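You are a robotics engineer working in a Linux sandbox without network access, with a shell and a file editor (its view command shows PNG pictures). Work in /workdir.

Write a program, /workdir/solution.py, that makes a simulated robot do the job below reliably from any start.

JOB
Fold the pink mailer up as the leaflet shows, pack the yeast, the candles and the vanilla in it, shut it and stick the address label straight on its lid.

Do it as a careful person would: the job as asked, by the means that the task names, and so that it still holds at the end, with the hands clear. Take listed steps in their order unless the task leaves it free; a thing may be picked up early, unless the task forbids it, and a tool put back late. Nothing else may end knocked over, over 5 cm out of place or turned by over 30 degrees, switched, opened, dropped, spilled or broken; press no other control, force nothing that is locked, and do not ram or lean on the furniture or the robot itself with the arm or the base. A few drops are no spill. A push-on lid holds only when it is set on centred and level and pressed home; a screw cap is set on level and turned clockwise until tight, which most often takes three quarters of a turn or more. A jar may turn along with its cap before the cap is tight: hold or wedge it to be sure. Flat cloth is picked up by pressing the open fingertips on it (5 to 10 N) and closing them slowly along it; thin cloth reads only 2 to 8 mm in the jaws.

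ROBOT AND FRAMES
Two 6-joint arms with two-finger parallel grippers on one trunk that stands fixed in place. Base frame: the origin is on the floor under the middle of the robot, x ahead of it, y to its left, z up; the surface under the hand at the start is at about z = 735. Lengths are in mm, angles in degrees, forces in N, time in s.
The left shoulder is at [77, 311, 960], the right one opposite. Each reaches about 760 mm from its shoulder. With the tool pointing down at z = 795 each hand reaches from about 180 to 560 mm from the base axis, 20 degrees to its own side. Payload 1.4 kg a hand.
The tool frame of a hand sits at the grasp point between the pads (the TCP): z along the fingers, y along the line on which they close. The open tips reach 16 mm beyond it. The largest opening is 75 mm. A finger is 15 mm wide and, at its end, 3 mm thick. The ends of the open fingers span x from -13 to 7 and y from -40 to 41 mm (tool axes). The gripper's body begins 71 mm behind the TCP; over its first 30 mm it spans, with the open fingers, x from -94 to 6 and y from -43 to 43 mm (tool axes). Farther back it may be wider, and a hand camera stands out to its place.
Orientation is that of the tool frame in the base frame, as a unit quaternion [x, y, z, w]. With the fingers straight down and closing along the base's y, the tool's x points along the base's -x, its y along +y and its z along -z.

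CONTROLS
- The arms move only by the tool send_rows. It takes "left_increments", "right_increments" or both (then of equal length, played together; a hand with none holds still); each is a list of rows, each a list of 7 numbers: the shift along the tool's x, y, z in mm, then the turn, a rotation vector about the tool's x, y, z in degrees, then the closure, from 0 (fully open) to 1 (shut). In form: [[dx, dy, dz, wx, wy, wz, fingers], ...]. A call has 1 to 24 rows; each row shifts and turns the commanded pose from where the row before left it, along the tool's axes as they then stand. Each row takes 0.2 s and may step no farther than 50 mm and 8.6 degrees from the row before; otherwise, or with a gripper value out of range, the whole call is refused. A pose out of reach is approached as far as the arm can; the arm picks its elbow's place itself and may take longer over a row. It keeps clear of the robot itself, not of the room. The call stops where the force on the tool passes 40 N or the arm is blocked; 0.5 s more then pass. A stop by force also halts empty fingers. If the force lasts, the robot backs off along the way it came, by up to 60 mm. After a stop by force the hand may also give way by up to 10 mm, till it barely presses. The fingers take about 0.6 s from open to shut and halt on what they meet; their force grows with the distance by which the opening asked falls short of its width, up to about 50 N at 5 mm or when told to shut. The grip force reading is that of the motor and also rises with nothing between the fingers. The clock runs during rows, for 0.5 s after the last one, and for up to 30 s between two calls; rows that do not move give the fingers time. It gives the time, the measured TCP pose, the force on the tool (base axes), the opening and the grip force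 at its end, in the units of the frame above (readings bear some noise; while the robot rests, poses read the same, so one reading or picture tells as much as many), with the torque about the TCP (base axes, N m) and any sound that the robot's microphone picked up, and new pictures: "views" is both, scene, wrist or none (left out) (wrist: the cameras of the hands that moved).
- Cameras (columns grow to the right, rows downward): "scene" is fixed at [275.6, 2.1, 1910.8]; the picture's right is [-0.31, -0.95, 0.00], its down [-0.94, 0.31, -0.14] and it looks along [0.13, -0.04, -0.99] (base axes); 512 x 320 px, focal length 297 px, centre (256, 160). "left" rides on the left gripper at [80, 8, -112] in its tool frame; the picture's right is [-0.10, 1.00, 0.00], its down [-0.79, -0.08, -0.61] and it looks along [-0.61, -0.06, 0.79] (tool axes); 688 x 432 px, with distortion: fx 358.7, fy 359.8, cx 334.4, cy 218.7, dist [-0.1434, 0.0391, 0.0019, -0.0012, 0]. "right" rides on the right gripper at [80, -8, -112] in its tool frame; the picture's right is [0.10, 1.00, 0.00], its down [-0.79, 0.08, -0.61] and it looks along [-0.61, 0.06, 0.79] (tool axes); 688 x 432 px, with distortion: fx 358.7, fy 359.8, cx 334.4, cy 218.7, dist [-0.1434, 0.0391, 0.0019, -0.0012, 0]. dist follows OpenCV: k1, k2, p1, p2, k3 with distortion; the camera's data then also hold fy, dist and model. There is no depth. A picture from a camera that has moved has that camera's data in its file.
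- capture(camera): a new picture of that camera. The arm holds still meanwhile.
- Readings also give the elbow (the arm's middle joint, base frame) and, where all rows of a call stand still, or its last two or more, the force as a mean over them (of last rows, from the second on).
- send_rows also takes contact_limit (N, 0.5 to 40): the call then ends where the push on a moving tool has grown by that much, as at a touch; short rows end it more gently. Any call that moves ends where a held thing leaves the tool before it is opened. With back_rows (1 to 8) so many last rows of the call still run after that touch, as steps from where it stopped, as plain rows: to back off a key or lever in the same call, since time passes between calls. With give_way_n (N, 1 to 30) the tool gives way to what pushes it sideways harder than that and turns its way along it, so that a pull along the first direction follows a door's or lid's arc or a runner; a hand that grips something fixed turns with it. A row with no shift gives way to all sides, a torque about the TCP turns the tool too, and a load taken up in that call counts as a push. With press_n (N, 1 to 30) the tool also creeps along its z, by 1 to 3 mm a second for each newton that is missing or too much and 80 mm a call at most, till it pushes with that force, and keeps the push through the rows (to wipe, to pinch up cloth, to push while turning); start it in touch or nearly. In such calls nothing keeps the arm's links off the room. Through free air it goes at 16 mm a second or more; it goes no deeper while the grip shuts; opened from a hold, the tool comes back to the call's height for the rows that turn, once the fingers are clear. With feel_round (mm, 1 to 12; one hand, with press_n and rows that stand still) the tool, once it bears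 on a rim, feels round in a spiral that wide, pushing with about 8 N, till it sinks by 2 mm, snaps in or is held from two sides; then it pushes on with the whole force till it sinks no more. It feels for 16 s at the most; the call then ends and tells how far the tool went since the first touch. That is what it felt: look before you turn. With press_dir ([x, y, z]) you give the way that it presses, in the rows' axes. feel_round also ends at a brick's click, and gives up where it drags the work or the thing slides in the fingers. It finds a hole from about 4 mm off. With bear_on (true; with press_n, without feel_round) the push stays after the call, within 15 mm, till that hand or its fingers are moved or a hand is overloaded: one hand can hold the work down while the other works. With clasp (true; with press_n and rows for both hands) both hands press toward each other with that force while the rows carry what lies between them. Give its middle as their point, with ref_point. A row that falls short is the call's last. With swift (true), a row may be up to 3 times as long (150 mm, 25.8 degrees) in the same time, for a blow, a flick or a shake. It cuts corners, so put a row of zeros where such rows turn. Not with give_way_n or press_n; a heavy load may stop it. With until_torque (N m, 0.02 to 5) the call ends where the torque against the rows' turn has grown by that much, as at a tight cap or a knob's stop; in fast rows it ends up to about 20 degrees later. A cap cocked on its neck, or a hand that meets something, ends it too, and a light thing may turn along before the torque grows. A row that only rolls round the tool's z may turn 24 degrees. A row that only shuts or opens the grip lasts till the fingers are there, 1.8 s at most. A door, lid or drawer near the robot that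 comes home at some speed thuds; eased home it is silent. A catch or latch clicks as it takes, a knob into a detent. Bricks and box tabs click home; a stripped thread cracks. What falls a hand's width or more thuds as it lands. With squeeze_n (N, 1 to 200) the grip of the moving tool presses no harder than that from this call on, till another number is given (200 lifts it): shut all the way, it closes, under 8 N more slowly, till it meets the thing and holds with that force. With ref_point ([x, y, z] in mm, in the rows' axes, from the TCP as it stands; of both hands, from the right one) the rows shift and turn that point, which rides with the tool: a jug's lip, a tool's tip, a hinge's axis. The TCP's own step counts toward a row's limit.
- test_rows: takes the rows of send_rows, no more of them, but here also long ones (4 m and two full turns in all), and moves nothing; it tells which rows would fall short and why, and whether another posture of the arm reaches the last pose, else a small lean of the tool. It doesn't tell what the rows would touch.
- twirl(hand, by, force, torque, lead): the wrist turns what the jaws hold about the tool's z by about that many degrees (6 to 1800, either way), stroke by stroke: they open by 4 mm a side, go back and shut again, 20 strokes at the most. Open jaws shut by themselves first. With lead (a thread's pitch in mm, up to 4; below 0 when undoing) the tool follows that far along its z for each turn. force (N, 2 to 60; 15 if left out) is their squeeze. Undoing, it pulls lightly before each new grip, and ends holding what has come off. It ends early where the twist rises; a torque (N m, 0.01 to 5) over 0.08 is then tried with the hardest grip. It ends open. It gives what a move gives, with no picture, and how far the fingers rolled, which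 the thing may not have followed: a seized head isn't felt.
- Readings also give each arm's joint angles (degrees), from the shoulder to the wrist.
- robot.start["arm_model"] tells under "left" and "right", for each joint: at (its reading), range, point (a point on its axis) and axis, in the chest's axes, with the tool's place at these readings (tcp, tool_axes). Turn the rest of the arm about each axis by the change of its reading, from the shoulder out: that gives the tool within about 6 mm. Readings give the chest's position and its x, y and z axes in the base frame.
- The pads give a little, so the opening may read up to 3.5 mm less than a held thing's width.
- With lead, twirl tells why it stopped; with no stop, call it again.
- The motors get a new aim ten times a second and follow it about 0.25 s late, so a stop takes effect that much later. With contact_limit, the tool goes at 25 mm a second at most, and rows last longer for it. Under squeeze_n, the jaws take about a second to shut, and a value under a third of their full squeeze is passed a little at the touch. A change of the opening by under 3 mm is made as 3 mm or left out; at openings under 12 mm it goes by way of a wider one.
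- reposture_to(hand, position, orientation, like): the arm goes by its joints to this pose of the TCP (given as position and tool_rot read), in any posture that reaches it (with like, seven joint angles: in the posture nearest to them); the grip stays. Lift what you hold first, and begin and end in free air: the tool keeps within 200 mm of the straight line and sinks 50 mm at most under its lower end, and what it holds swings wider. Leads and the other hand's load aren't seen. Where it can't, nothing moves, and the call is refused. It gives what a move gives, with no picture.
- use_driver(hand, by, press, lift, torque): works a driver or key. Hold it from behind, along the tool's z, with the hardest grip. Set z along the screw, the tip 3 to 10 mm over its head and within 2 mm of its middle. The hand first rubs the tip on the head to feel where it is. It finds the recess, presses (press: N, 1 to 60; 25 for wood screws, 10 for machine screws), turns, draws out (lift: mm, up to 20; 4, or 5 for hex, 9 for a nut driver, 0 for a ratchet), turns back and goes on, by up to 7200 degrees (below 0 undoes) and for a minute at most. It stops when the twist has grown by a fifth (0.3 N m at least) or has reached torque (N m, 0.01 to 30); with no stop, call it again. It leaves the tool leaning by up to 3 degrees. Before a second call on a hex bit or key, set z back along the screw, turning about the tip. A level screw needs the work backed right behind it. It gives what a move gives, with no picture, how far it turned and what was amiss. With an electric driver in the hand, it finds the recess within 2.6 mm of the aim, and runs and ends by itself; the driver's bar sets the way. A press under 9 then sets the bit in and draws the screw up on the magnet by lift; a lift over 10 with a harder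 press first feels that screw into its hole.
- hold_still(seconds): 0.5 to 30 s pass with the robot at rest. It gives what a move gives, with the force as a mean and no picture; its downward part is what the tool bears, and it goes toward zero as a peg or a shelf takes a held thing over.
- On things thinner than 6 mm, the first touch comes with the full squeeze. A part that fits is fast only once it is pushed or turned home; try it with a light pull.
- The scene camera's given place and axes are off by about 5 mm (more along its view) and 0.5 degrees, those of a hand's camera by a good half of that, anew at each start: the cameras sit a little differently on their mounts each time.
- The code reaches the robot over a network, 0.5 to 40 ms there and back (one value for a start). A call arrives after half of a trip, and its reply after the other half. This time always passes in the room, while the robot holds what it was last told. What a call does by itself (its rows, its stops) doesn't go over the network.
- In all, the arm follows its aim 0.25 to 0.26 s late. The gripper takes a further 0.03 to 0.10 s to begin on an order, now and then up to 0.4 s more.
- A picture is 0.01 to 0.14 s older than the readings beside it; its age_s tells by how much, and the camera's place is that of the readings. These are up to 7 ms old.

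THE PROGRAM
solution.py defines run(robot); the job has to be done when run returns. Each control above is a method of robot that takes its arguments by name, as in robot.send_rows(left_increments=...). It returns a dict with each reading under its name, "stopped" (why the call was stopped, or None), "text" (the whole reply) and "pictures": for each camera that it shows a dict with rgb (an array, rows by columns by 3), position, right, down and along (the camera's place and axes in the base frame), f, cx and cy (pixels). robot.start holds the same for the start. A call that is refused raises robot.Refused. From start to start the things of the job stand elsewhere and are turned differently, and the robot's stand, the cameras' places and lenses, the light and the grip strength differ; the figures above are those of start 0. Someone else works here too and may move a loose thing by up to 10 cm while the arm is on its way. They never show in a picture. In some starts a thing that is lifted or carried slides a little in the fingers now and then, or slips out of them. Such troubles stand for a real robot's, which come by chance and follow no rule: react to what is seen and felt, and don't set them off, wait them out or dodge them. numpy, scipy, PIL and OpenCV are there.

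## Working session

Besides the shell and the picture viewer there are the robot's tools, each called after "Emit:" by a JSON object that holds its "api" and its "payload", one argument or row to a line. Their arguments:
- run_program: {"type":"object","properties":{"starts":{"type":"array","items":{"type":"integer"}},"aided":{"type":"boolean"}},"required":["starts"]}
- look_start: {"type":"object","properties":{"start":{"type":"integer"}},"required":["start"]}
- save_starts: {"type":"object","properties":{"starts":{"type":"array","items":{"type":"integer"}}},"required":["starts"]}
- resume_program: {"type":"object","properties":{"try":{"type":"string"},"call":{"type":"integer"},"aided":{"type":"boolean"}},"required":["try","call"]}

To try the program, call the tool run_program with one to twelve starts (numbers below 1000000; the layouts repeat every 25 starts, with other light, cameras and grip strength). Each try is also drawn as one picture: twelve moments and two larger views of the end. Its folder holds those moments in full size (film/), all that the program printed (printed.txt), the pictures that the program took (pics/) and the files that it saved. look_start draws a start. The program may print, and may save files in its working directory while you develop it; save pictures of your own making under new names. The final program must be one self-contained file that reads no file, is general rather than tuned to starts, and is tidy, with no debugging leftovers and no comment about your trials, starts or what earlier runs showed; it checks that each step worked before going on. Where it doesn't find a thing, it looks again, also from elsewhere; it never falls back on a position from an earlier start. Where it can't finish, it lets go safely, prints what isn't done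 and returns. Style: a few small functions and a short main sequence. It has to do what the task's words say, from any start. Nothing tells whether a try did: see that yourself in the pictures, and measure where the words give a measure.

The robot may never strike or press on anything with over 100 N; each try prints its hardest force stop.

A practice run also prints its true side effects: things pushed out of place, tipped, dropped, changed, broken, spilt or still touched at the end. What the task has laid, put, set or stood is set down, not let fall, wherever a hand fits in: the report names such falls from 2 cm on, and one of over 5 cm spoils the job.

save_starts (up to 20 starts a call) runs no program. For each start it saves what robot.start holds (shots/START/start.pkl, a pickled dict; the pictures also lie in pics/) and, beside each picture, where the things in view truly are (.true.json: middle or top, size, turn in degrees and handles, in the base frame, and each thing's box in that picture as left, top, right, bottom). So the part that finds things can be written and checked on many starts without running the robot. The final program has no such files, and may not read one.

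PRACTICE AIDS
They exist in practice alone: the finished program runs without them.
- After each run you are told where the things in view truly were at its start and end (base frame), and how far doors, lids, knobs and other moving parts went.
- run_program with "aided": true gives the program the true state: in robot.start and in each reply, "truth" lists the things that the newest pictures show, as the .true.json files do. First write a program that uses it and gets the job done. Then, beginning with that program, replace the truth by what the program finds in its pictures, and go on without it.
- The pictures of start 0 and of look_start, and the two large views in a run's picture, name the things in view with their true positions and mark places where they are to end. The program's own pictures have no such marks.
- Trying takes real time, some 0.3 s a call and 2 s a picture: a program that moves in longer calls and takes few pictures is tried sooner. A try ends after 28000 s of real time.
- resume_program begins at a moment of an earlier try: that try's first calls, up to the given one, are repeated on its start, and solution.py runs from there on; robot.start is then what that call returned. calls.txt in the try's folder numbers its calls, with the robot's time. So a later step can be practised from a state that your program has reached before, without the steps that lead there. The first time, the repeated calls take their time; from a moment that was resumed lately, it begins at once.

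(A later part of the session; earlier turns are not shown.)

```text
truly, parts that move: pink mailer left back ear turns from 90 (shut) to 0 (open) degrees: 0 at the start, -1.7 to 156.2 on the way, 89.4 at the end; pink mailer left outer wall turns from 90 (shut) to 0 (open) degrees: 0 at the start, 0 to 48.4 on the way, 21.6 at the end; pink mailer left wall top turns from 90 (shut) to 0 (open) degrees: 0 at the start, -0.2 to 12.4 on the way, 0.4 at the end; pink mailer left inner wall turns from 90 (shut) to 0 (open) degrees: 0 at the start, 0 to 46.4 on the way, 22.9 at the end; pink mailer back wall turns from 90 (shut) to 0 (open) degrees: -0 at the start, -0 to 110.1 on the way, 76 at the end; pink mailer left lid wing turns from 90 (shut) to 0 (open) degrees: 0 at the start, 0 to 0.1 on the way, 0.1 at the end; pink mailer left front ear turns from 90 (shut) to 0 (open) degrees: -0 at the start, -12.8 to 154.9 on the way, 89.1 at the end; pink mailer lid turns from 90 (shut) to 0 (open) degrees: -0 at the start, -0.5 to 9.2 on the way, -0 at the end
FAILED lock the left wall the fold stays at 22 degrees

start 12: the program ran to its end; ended at 1355 s after 819 calls; force stops 0; side effects: none; picture: runs/079_start12/film.png
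truly, at the start (base frame, mm): pink mailer middle [447.0, -50.0, 736.0], turned 119.0 degrees; yeast middle [507.0, 299.0, 745.0], turned -166.0 degrees; pink mailer inside top [444.0, -52.0, 738.0], turned 119.0 degrees; candles middle [430.0, 240.0, 744.0], turned -8.0 degrees; vanilla middle [379.0, 360.0, 744.0], turned 115.0 degrees; address label middle [318.0, -480.0, 810.0], turned -104.0 degrees; label feeder middle [357.0, -490.0, 772.0], turned -104.0 degrees; pink mailer right inner wall middle [347.0, 132.0, 736.0], turned to 0.0 degrees (shut 90.0, open 0.0); pink mailer right wall top middle [365.0, 100.0, 736.0], turned to 0.0 degrees (shut 90.0, open 0.0); pink mailer right outer wall middle [383.0, 66.0, 736.0], turned to 0.0 degrees (shut 90.0, open 0.0); pink mailer right front ear middle [471.0, 103.0, 736.0], turned to -0.0 degrees (shut 90.0, open 0.0); pink mailer right back ear middle [305.0, 12.0, 736.0], turned to 0.0 degrees (shut 90.0, open 0.0); pink mailer left lid wing middle [334.0, -241.0, 736.0], turned to 0.0 degrees (shut 90.0, open 0.0); pink mailer left back ear middle [423.0, -203.0, 736.0], turned to 0.0 degrees (shut 90.0, open 0.0); pink mailer front wall middle [531.0, -4.0, 736.0], turned to 0.0 degrees (shut 90.0, open 0.0); pink mailer right lid wing middle [225.0, -43.0, 736.0], turned to 0.0 degrees (shut 90.0, open 0.0)
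truly, at the end (base frame, mm): pink mailer middle [421.0, -65.0, 736.0], turned -90.0 degrees; yeast middle [507.0, 299.0, 745.0], turned -166.0 degrees; pink mailer inside top [425.0, -65.0, 738.0], turned -90.0 degrees; candles middle [394.0, 282.0, 744.0], turned -90.0 degrees; vanilla middle [379.0, 360.0, 744.0], turned 115.0 degrees; address label middle [318.0, -480.0, 810.0], turned -104.0 degrees; pink mailer left inner wall middle [419.0, 113.0, 793.0], turned to 58.6 degrees (shut 90.0, open 0.0); pink mailer right inner wall middle [423.0, -271.0, 749.0], turned to 20.6 degrees (shut 90.0, open 0.0); pink mailer left wall top middle [419.0, 102.0, 758.0], turned to 1.2 degrees (shut 90.0, open 0.0); pink mailer right wall top middle [422.0, -236.0, 737.0], turned to 0.1 degrees (shut 90.0, open 0.0); label feeder middle [357.0, -490.0, 772.0], turned -104.0 degrees; pink mailer right front ear middle [386.0, -162.0, 771.0], turned to 87.7 degrees (shut 90.0, open 0.0); pink mailer right lid wing middle [514.0, -177.0, 862.0], turned to 0.5 degrees (shut 90.0, open 0.0); pink mailer left front ear middle [384.0, 30.0, 771.0], turned to 89.1 degrees (shut 90.0, open 0.0); pink mailer left outer wall middle [420.0, 66.0, 747.0], turned to 17.4 degrees (shut 90.0, open 0.0); pink mailer left lid wing middle [513.0, 48.0, 862.0], turned to -1.2 degrees (shut 90.0, open 0.0)
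truly, parts that move: pink mailer right inner wall turns from 90 (shut) to 0 (open) degrees: 0 at the start, 0 to 44.5 on the way, 20.6 at the end; pink mailer right wall top turns from 90 (shut) to 0 (open) degrees: 0 at the start, -0.1 to 0.3 on the way, 0.1 at the end; pink mailer right outer wall turns from 90 (shut) to 0 (open) degrees: 0 at the start, -0.7 to 0.7 on the way, 0.2 at the end; pink mailer right front ear turns from 90 (shut) to 0 (open) degrees: -0 at the start, -24.8 to 154.7 on the way, 87.7 at the end; pink mailer right back ear turns from 90 (shut) to 0 (open) degrees: 0 at the start, -1.4 to 154.7 on the way, 88.4 at the end; pink mailer left lid wing turns from 90 (shut) to 0 (open) degrees: 0 at the start, -1.4 to 0.1 on the way, -1.2 at the end; pink mailer left back ear turns from 90 (shut) to 0 (open) degrees: 0 at the start, -1.9 to 153.8 on the way, 87.4 at the end; pink mailer front wall turns from 90 (shut) to 0 (open) degrees: 0 at the start, -0.1 to 145.4 on the way, 86.2 at the end
FAILED lock the left wall the fold stays at 17 degrees

start 13: the program ran to its end; ended at 681 s after 436 calls; force stops 0; side effects: none; picture: runs/079_start13/film.png
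truly, at the start (base frame, mm): pink mailer middle [372.0, -216.0, 736.0], turned -63.0 degrees; yeast middle [324.0, 123.0, 745.0], turned 178.0 degrees; pink mailer inside top [376.0, -214.0, 738.0], turned -63.0 degrees; candles middle [503.0, 85.0, 744.0], turned 140.0 degrees; vanilla middle [411.0, 217.0, 744.0], turned 141.0 degrees; address label middle [526.0, -568.0, 810.0], turned -94.0 degrees; pink mailer left inner wall middle [277.0, -30.0, 736.0], turned to 0.0 degrees (shut 90.0, open 0.0); pink mailer front wall middle [287.0, -259.0, 736.0], turned to 0.0 degrees (shut 90.0, open 0.0); pink mailer left wall top middle [294.0, -63.0, 736.0], turned to 0.0 degrees (shut 90.0, open 0.0); pink mailer left outer wall middle [312.0, -97.0, 736.0], turned to 0.0 degrees (shut 90.0, open 0.0); pink mailer left front ear middle [232.0, -150.0, 736.0], turned to -0.0 degrees (shut 90.0, open 0.0); pink mailer back wall middle [458.0, -172.0, 736.0], turned to -0.0 degrees (shut 90.0, open 0.0); pink mailer right front ear middle [344.0, -368.0, 736.0], turned to -0.0 degrees (shut 90.0, open 0.0); pink mailer left back ear middle [401.0, -63.0, 736.0], turned to 0.0 degrees (shut 90.0, open 0.0); pink mailer right outer wall middle [433.0, -334.0, 736.0], turned to 0.0 degrees (shut 90.0, open 0.0); pink mailer right wall top middle [450.0, -368.0, 736.0], turned to 0.0 degrees (shut 90.0, open 0.0)
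truly, at the end (base frame, mm): pink mailer middle [423.0, -40.0, 736.0], turned -87.0 degrees; yeast middle [510.0, 284.0, 745.0], turned -90.0 degrees; pink mailer inside top [427.0, -40.0, 738.0], turned -87.0 degrees; candles middle [611.0, 284.0, 744.0], turned 90.0 degrees; vanilla middle [400.0, 285.0, 744.0], turned 90.0 degrees; address label middle [526.0, -568.0, 810.0], turned -94.0 degrees; pink mailer left inner wall middle [412.0, 166.0, 749.0], turned to 20.7 degrees (shut 90.0, open 0.0); pink mailer right inner wall middle [434.0, -245.0, 749.0], turned to 21.5 degrees (shut 90.0, open 0.0); pink mailer left wall top middle [414.0, 131.0, 737.0], turned to 0.2 degrees (shut 90.0, open 0.0); pink mailer right wall top middle [432.0, -211.0, 737.0], turned to 0.1 degrees (shut 90.0, open 0.0); pink mailer right front ear middle [337.0, -167.0, 748.0], turned to 0.2 degrees (shut 90.0, open 0.0); pink mailer left front ear middle [324.0, 78.0, 748.0], turned to 0.3 degrees (shut 90.0, open 0.0); pink mailer left outer wall middle [416.0, 93.0, 737.0], turned to 0.0 degrees (shut 90.0, open 0.0); pink mailer right outer wall middle [430.0, -173.0, 737.0], turned to 0.0 degrees (shut 90.0, open 0.0); pink mailer left back ear middle [503.0, 87.0, 758.0], turned to 0.0 degrees (shut 90.0, open 0.0); pink mailer right back ear middle [516.0, -158.0, 758.0], turned to 0.0 degrees (shut 90.0, open 0.0)
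truly, parts that move: pink mailer left inner wall turns from 90 (shut) to 0 (open) degrees: 0 at the start, 0 to 44.8 on the way, 20.7 at the end; pink mailer front wall turns from 90 (shut) to 0 (open) degrees: 0 at the start, 0 to 41.9 on the way, 20.1 at the end; pink mailer left wall top turns from 90 (shut) to 0 (open) degrees: 0 at the start, -0.1 to 0.2 on the way, 0.2 at the end; pink mailer left outer wall turns from 90 (shut) to 0 (open) degrees: 0 at the start, 0 to 0.4 on the way, 0 at the end; pink mailer left front ear turns from 90 (shut) to 0 (open) degrees: -0 at the start, -0 to 0.3 on the way, 0.3 at the end; pink mailer back wall turns from 90 (shut) to 0 (open) degrees: -0 at the start, -0 to 94.3 on the way, 40.3 at the end; pink mailer right front ear turns from 90 (shut) to 0 (open) degrees: -0 at the start, -0 to 0.2 on the way, 0.2 at the end; pink mailer left back ear turns from 90 (shut) to 0 (open) degrees: 0 at the start, 0 to 0 on the way, 0 at the end
FAILED raise the front wall the fold stays at 20 degrees

start 14: the program ran to its end; ended at 1204 s after 782 calls; force stops 0; side effects: none; picture: runs/079_start14/film.png
truly, at the start (base frame, mm): pink mailer middle [420.0, -182.0, 736.0], turned -102.0 degrees; yeast middle [336.0, 168.0, 745.0], turned -173.0 degrees; pink mailer inside top [424.0, -183.0, 738.0], turned -102.0 degrees; candles middle [621.0, 150.0, 744.0], turned -17.0 degrees; vanilla middle [368.0, 313.0, 744.0], turned -98.0 degrees; address label middle [408.0, -504.0, 810.0], turned -72.0 degrees; pink mailer left front ear middle [352.0, -43.0, 736.0], turned to -0.0 degrees (shut 90.0, open 0.0); pink mailer left inner wall middle [462.0, 21.0, 736.0], turned to 0.0 degrees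 (shut 90.0, open 0.0); pink mailer left wall top middle [454.0, -15.0, 736.0], turned to 0.0 degrees (shut 90.0, open 0.0); pink mailer left outer wall middle [447.0, -52.0, 736.0], turned to 0.0 degrees (shut 90.0, open 0.0); pink mailer front wall middle [326.0, -163.0, 736.0], turned to 0.0 degrees (shut 90.0, open 0.0); pink mailer right front ear middle [302.0, -283.0, 736.0], turned to -0.0 degrees (shut 90.0, open 0.0); pink mailer right outer wall middle [393.0, -313.0, 736.0], turned to 0.0 degrees (shut 90.0, open 0.0); pink mailer left back ear middle [537.0, -82.0, 736.0], turned to 0.0 degrees (shut 90.0, open 0.0); pink mailer right wall top middle [385.0, -350.0, 736.0], turned to 0.0 degrees (shut 90.0, open 0.0); pink mailer back wall middle [514.0, -202.0, 736.0], turned to -0.0 degrees (shut 90.0, open 0.0)
truly, at the end (base frame, mm): pink mailer middle [449.0, -64.0, 736.0], turned -105.0 degrees; yeast middle [512.0, 278.0, 745.0], turned -89.0 degrees; pink mailer inside top [453.0, -65.0, 738.0], turned -105.0 degrees; candles middle [619.0, 277.0, 744.0], turned -91.0 degrees; vanilla middle [405.0, 281.0, 744.0], turned -90.0 degrees; address label middle [408.0, -504.0, 810.0], turned -72.0 degrees; pink mailer left inner wall middle [483.0, 66.0, 824.0], turned to 65.4 degrees (shut 90.0, open 0.0); pink mailer right inner wall middle [397.0, -263.0, 749.0], turned to 21.0 degrees (shut 90.0, open 0.0); pink mailer left wall top middle [486.0, 78.0, 791.0], turned to 1.5 degrees (shut 90.0, open 0.0); pink mailer right wall top middle [406.0, -229.0, 737.0], turned to 0.3 degrees (shut 90.0, open 0.0); pink mailer right lid wing middle [511.0, -197.0, 862.0], turned to 0.5 degrees (shut 90.0, open 0.0); pink mailer left front ear middle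 [436.0, 38.0, 773.0], turned to 89.7 degrees (shut 90.0, open 0.0); pink mailer right front ear middle [387.0, -148.0, 773.0], turned to 86.2 degrees (shut 90.0, open 0.0); pink mailer left outer wall middle [480.0, 54.0, 762.0], turned to 48.2 degrees (shut 90.0, open 0.0); pink mailer right outer wall middle [416.0, -193.0, 737.0], turned to 0.0 degrees (shut 90.0, open 0.0); pink mailer right back ear middle [466.0, -169.0, 775.0], turned to 84.8 degrees (shut 90.0, open 0.0)
truly, parts that move: pink mailer left front ear turns from 90 (shut) to 0 (open) degrees: -0 at the start, -9.8 to 155.1 on the way, 89.7 at the end; pink mailer left inner wall turns from 90 (shut) to 0 (open) degrees: 0 at the start, 0 to 111.4 on the way, 65.4 at the end; pink mailer left wall top turns from 90 (shut) to 0 (open) degrees: 0 at the start, -0.1 to 12.8 on the way, 1.5 at the end; pink mailer left outer wall turns from 90 (shut) to 0 (open) degrees: 0 at the start, -0.2 to 87.8 on the way, 48.2 at the end; pink mailer front wall turns from 90 (shut) to 0 (open) degrees: 0 at the start, 0 to 139.7 on the way, 82.3 at the end; pink mailer right front ear turns from 90 (shut) to 0 (open) degrees: -0 at the start, -9.8 to 154.4 on the way, 86.2 at the end; pink mailer right outer wall turns from 90 (shut) to 0 (open) degrees: 0 at the start, -0.5 to 0.6 on the way, 0 at the end; pink mailer left back ear turns from 90 (shut) to 0 (open) degrees: 0 at the start, -1.8 to 156.3 on the way, 90.6 at the end
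FAILED lock the left wall the fold stays at 48 degrees

start 16: the program ran to its end; ended at 1128 s after 716 calls; force stops 0; side effects: none; picture: runs/079_start16/film.png
truly, at the start (base frame, mm): pink mailer middle [423.0, -97.0, 736.0], turned -66.0 degrees; yeast middle [325.0, 271.0, 745.0], turned 148.0 degrees; pink mailer inside top [426.0, -95.0, 738.0], turned -66.0 degrees; candles middle [470.0, 403.0, 744.0], turned -42.0 degrees; vanilla middle [480.0, 281.0, 744.0], turned -64.0 degrees; address label middle [447.0, -411.0, 810.0], turned -126.0 degrees; pink mailer left inner wall middle [337.0, 93.0, 736.0], turned to 0.0 degrees (shut 90.0, open 0.0); pink mailer left wall top middle [353.0, 59.0, 736.0], turned to 0.0 degrees (shut 90.0, open 0.0); pink mailer left outer wall middle [368.0, 25.0, 736.0], turned to 0.0 degrees (shut 90.0, open 0.0); pink mailer left back ear middle [459.0, 54.0, 736.0], turned to 0.0 degrees (shut 90.0, open 0.0); pink mailer left lid wing middle [551.0, 85.0, 736.0], turned to 0.0 degrees (shut 90.0, open 0.0); pink mailer left front ear middle [286.0, -23.0, 736.0], turned to -0.0 degrees (shut 90.0, open 0.0); label feeder middle [480.0, -435.0, 772.0], turned -126.0 degrees; pink mailer back wall middle [510.0, -57.0, 736.0], turned to -0.0 degrees (shut 90.0, open 0.0); pink mailer right front ear middle [386.0, -247.0, 736.0], turned to -0.0 degrees (shut 90.0, open 0.0); pink mailer lid middle [596.0, -19.0, 736.0], turned to -0.0 degrees (shut 90.0, open 0.0)
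truly, at the end (base frame, mm): pink mailer middle [449.0, -39.0, 736.0], turned -103.0 degrees; yeast middle [626.0, 315.0, 745.0], turned 90.0 degrees; pink mailer inside top [453.0, -40.0, 738.0], turned -103.0 degrees; candles middle [470.0, 403.0, 744.0], turned -42.0 degrees; vanilla middle [527.0, 318.0, 744.0], turned -91.0 degrees; address label middle [447.0, -411.0, 810.0], turned -126.0 degrees; pink mailer left inner wall middle [479.0, 97.0, 822.0], turned to 66.4 degrees (shut 90.0, open 0.0); pink mailer right inner wall middle [405.0, -240.0, 749.0], turned to 21.0 degrees (shut 90.0, open 0.0); pink mailer left wall top middle [482.0, 107.0, 788.0], turned to 1.5 degrees (shut 90.0, open 0.0); pink mailer right wall top middle [412.0, -206.0, 737.0], turned to 0.2 degrees (shut 90.0, open 0.0); pink mailer right lid wing middle [516.0, -169.0, 862.0], turned to 0.3 degrees (shut 90.0, open 0.0); pink mailer right front ear middle [393.0, -124.0, 772.0], turned to 87.7 degrees (shut 90.0, open 0.0); pink mailer left front ear middle [434.0, 62.0, 772.0], turned to 89.8 degrees (shut 90.0, open 0.0); pink mailer left outer wall middle [476.0, 81.0, 761.0], turned to 44.9 degrees (shut 90.0, open 0.0); pink mailer right outer wall middle [420.0, -169.0, 737.0], turned to 0.2 degrees (shut 90.0, open 0.0); pink mailer left lid wing middle [565.0, 51.0, 862.0], turned to -1.2 degrees (shut 90.0, open 0.0)
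truly, parts that move: pink mailer left inner wall turns from 90 (shut) to 0 (open) degrees: 0 at the start, -0.1 to 118.9 on the way, 66.4 at the end; pink mailer left wall top turns from 90 (shut) to 0 (open) degrees: 0 at the start, -0.7 to 12.5 on the way, 1.5 at the end; pink mailer left outer wall turns from 90 (shut) to 0 (open) degrees: 0 at the start, -0.1 to 84.5 on the way, 44.9 at the end; pink mailer left back ear turns from 90 (shut) to 0 (open) degrees: 0 at the start, -1.7 to 154.1 on the way, 89 at the end; pink mailer left lid wing turns from 90 (shut) to 0 (open) degrees: 0 at the start, -2.5 to 0 on the way, -1.2 at the end; pink mailer left front ear turns from 90 (shut) to 0 (open) degrees: -0 at the start, -21.5 to 155.1 on the way, 89.8 at the end; pink mailer back wall turns from 90 (shut) to 0 (open) degrees: -0 at the start, -0 to 111.8 on the way, 76.2 at the end; pink mailer right front ear turns from 90 (shut) to 0 (open) degrees: -0 at the start, -21.5 to 156 on the way, 87.7 at the end
FAILED lock the left wall the fold stays at 45 degrees

start 21: the program ran to its end; ended at 690 s after 437 calls; force stops 0; side effects: none; picture: runs/079_start21/film.png
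truly, at the start (base frame, mm): pink mailer middle [421.0, -56.0, 736.0], turned -98.0 degrees; yeast middle [366.0, 287.0, 745.0], turned -111.0 degrees; pink mailer inside top [425.0, -57.0, 738.0], turned -98.0 degrees; candles middle [562.0, 166.0, 744.0], turned -168.0 degrees; vanilla middle [502.0, 378.0, 744.0], turned 163.0 degrees; address label middle [392.0, -428.0, 810.0], turned -68.0 degrees; pink mailer left inner wall middle [449.0, 150.0, 736.0], turned to 0.0 degrees (shut 90.0, open 0.0); pink mailer left front ear middle [344.0, 78.0, 736.0], turned to -0.0 degrees (shut 90.0, open 0.0); pink mailer left wall top middle [444.0, 113.0, 736.0], turned to 0.0 degrees (shut 90.0, open 0.0); pink mailer left outer wall middle [439.0, 76.0, 736.0], turned to 0.0 degrees (shut 90.0, open 0.0); pink mailer right front ear middle [310.0, -165.0, 736.0], turned to -0.0 degrees (shut 90.0, open 0.0); pink mailer front wall middle [326.0, -43.0, 736.0], turned to 0.0 degrees (shut 90.0, open 0.0); pink mailer right outer wall middle [403.0, -188.0, 736.0], turned to 0.0 degrees (shut 90.0, open 0.0); pink mailer right wall top middle [398.0, -225.0, 736.0], turned to 0.0 degrees (shut 90.0, open 0.0); pink mailer right inner wall middle [393.0, -262.0, 736.0], turned to 0.0 degrees (shut 90.0, open 0.0); pink mailer left back ear middle [531.0, 53.0, 736.0], turned to 0.0 degrees (shut 90.0, open 0.0)
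truly, at the end (base frame, mm): pink mailer middle [422.0, 17.0, 737.0], turned -88.0 degrees; yeast middle [368.0, 409.0, 745.0], turned -90.0 degrees; pink mailer inside top [426.0, 17.0, 738.0], turned -88.0 degrees; candles middle [598.0, 335.0, 744.0], turned -89.0 degrees; vanilla middle [502.0, 378.0, 744.0], turned 163.0 degrees; address label middle [392.0, -428.0, 810.0], turned -68.0 degrees; pink mailer left inner wall middle [416.0, 223.0, 749.0], turned to 21.1 degrees (shut 90.0, open 0.0); pink mailer right inner wall middle [427.0, -190.0, 747.0], turned to 17.2 degrees (shut 90.0, open 0.0); pink mailer right wall top middle [426.0, -154.0, 737.0], turned to 0.2 degrees (shut 90.0, open 0.0); pink mailer left wall top middle [417.0, 188.0, 737.0], turned to 0.1 degrees (shut 90.0, open 0.0); pink mailer right front ear middle [330.0, -108.0, 737.0], turned to 0.2 degrees (shut 90.0, open 0.0); pink mailer left front ear middle [324.0, 137.0, 737.0], turned to 0.2 degrees (shut 90.0, open 0.0); label feeder middle [429.0, -413.0, 772.0], turned -68.0 degrees; pink mailer right outer wall middle [425.0, -116.0, 736.0], turned to -0.0 degrees (shut 90.0, open 0.0); pink mailer left outer wall middle [418.0, 150.0, 737.0], turned to 0.0 degrees (shut 90.0, open 0.0); pink mailer right back ear middle [512.0, -103.0, 758.0], turned to -0.4 degrees (shut 90.0, open 0.0)
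truly, parts that move: pink mailer left inner wall turns from 90 (shut) to 0 (open) degrees: 0 at the start, 0 to 45.1 on the way, 21.1 at the end; pink mailer left front ear turns from 90 (shut) to 0 (open) degrees: -0 at the start, -0 to 0.2 on the way, 0.2 at the end; pink mailer left wall top turns from 90 (shut) to 0 (open) degrees: 0 at the start, -0.4 to 0.2 on the way, 0.1 at the end; pink mailer left outer wall turns from 90 (shut) to 0 (open) degrees: 0 at the start, 0 to 0.3 on the way, 0 at the end; pink mailer right front ear turns from 90 (shut) to 0 (open) degrees: -0 at the start, -0 to 0.2 on the way, 0.2 at the end; pink mailer front wall turns from 90 (shut) to 0 (open) degrees: 0 at the start, 0 to 4.4 on the way, 0.6 at the end; pink mailer right outer wall turns from 90 (shut) to 0 (open) degrees: 0 at the start, -1.4 to 0.1 on the way, -0 at the end; pink mailer right wall top turns from 90 (shut) to 0 (open) degrees: 0 at the start, -1.1 to 0.5 on the way, 0.2 at the end
FAILED crease the front wall the fold stays at 1 degrees

start 24: the program ran to its end; ended at 1154 s after 738 calls; force stops 0; side effects: none; picture: runs/079_start24/film.png
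truly, at the start (base frame, mm): pink mailer middle [341.0, -194.0, 736.0], turned -97.0 degrees; yeast middle [484.0, 104.0, 745.0], turned -133.0 degrees; pink mailer inside top [345.0, -194.0, 738.0], turned -97.0 degrees; candles middle [503.0, 339.0, 744.0], turned 47.0 degrees; vanilla middle [477.0, 223.0, 744.0], turned -43.0 degrees; address label middle [464.0, -554.0, 810.0], turned -53.0 degrees; pink mailer back wall middle [436.0, -205.0, 736.0], turned to -0.0 degrees (shut 90.0, open 0.0); pink mailer front wall middle [246.0, -183.0, 736.0], turned to 0.0 degrees (shut 90.0, open 0.0); pink mailer left outer wall middle [357.0, -62.0, 736.0], turned to 0.0 degrees (shut 90.0, open 0.0); pink mailer left back ear middle [449.0, -83.0, 736.0], turned to 0.0 degrees (shut 90.0, open 0.0); pink mailer right outer wall middle [325.0, -326.0, 736.0], turned to 0.0 degrees (shut 90.0, open 0.0); pink mailer left front ear middle [261.0, -61.0, 736.0], turned to -0.0 degrees (shut 90.0, open 0.0); pink mailer left wall top middle [361.0, -24.0, 736.0], turned to 0.0 degrees (shut 90.0, open 0.0); pink mailer right back ear middle [420.0, -327.0, 736.0], turned to 0.0 degrees (shut 90.0, open 0.0); pink mailer right front ear middle [232.0, -304.0, 736.0], turned to -0.0 degrees (shut 90.0, open 0.0); pink mailer lid middle [530.0, -216.0, 736.0], turned to -0.0 degrees (shut 90.0, open 0.0)
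truly, at the end (base frame, mm): pink mailer middle [444.0, -79.0, 736.0], turned -95.0 degrees; yeast middle [615.0, 277.0, 745.0], turned -91.0 degrees; pink mailer inside top [448.0, -79.0, 738.0], turned -95.0 degrees; candles middle [503.0, 339.0, 744.0], turned 47.0 degrees; vanilla middle [392.0, 277.0, 744.0], turned -90.0 degrees; address label middle [464.0, -554.0, 810.0], turned -53.0 degrees; pink mailer left inner wall middle [458.0, 61.0, 821.0], turned to 66.1 degrees (shut 90.0, open 0.0); pink mailer right inner wall middle [425.0, -284.0, 749.0], turned to 20.7 degrees (shut 90.0, open 0.0); pink mailer left wall top middle [459.0, 71.0, 787.0], turned to 1.5 degrees (shut 90.0, open 0.0); pink mailer right wall top middle [428.0, -249.0, 737.0], turned to 0.3 degrees (shut 90.0, open 0.0); pink mailer right lid wing middle [527.0, -200.0, 862.0], turned to 0.5 degrees (shut 90.0, open 0.0); pink mailer right front ear middle [400.0, -170.0, 771.0], turned to 89.1 degrees (shut 90.0, open 0.0); pink mailer left front ear middle [418.0, 19.0, 771.0], turned to 89.7 degrees (shut 90.0, open 0.0); pink mailer left outer wall middle [456.0, 44.0, 761.0], turned to 43.9 degrees (shut 90.0, open 0.0); pink mailer right outer wall middle [432.0, -211.0, 737.0], turned to 0.0 degrees (shut 90.0, open 0.0); pink mailer right back ear middle [478.0, -180.0, 775.0], turned to 85.5 degrees (shut 90.0, open 0.0)
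truly, parts that move: pink mailer back wall turns from 90 (shut) to 0 (open) degrees: -0 at the start, -0 to 110.8 on the way, 75.8 at the end; pink mailer front wall turns from 90 (shut) to 0 (open) degrees: 0 at the start, 0 to 147.1 on the way, 86.7 at the end; pink mailer left outer wall turns from 90 (shut) to 0 (open) degrees: 0 at the start, 0 to 82.6 on the way, 43.9 at the end; pink mailer left back ear turns from 90 (shut) to 0 (open) degrees: 0 at the start, -1.5 to 155.1 on the way, 88.8 at the end; pink mailer right outer wall turns from 90 (shut) to 0 (open) degrees: 0 at the start, -1 to 0.3 on the way, 0 at the end; pink mailer left front ear turns from 90 (shut) to 0 (open) degrees: -0 at the start, -27.9 to 155.2 on the way, 89.7 at the end; pink mailer left wall top turns from 90 (shut) to 0 (open) degrees: 0 at the start, -0.3 to 12.4 on the way, 1.5 at the end; pink mailer right back ear turns from 90 (shut) to 0 (open) degrees: 0 at the start, -1.4 to 155.5 on the way, 85.5 at the end
FAILED lock the left wall the fold stays at 44 degrees
```

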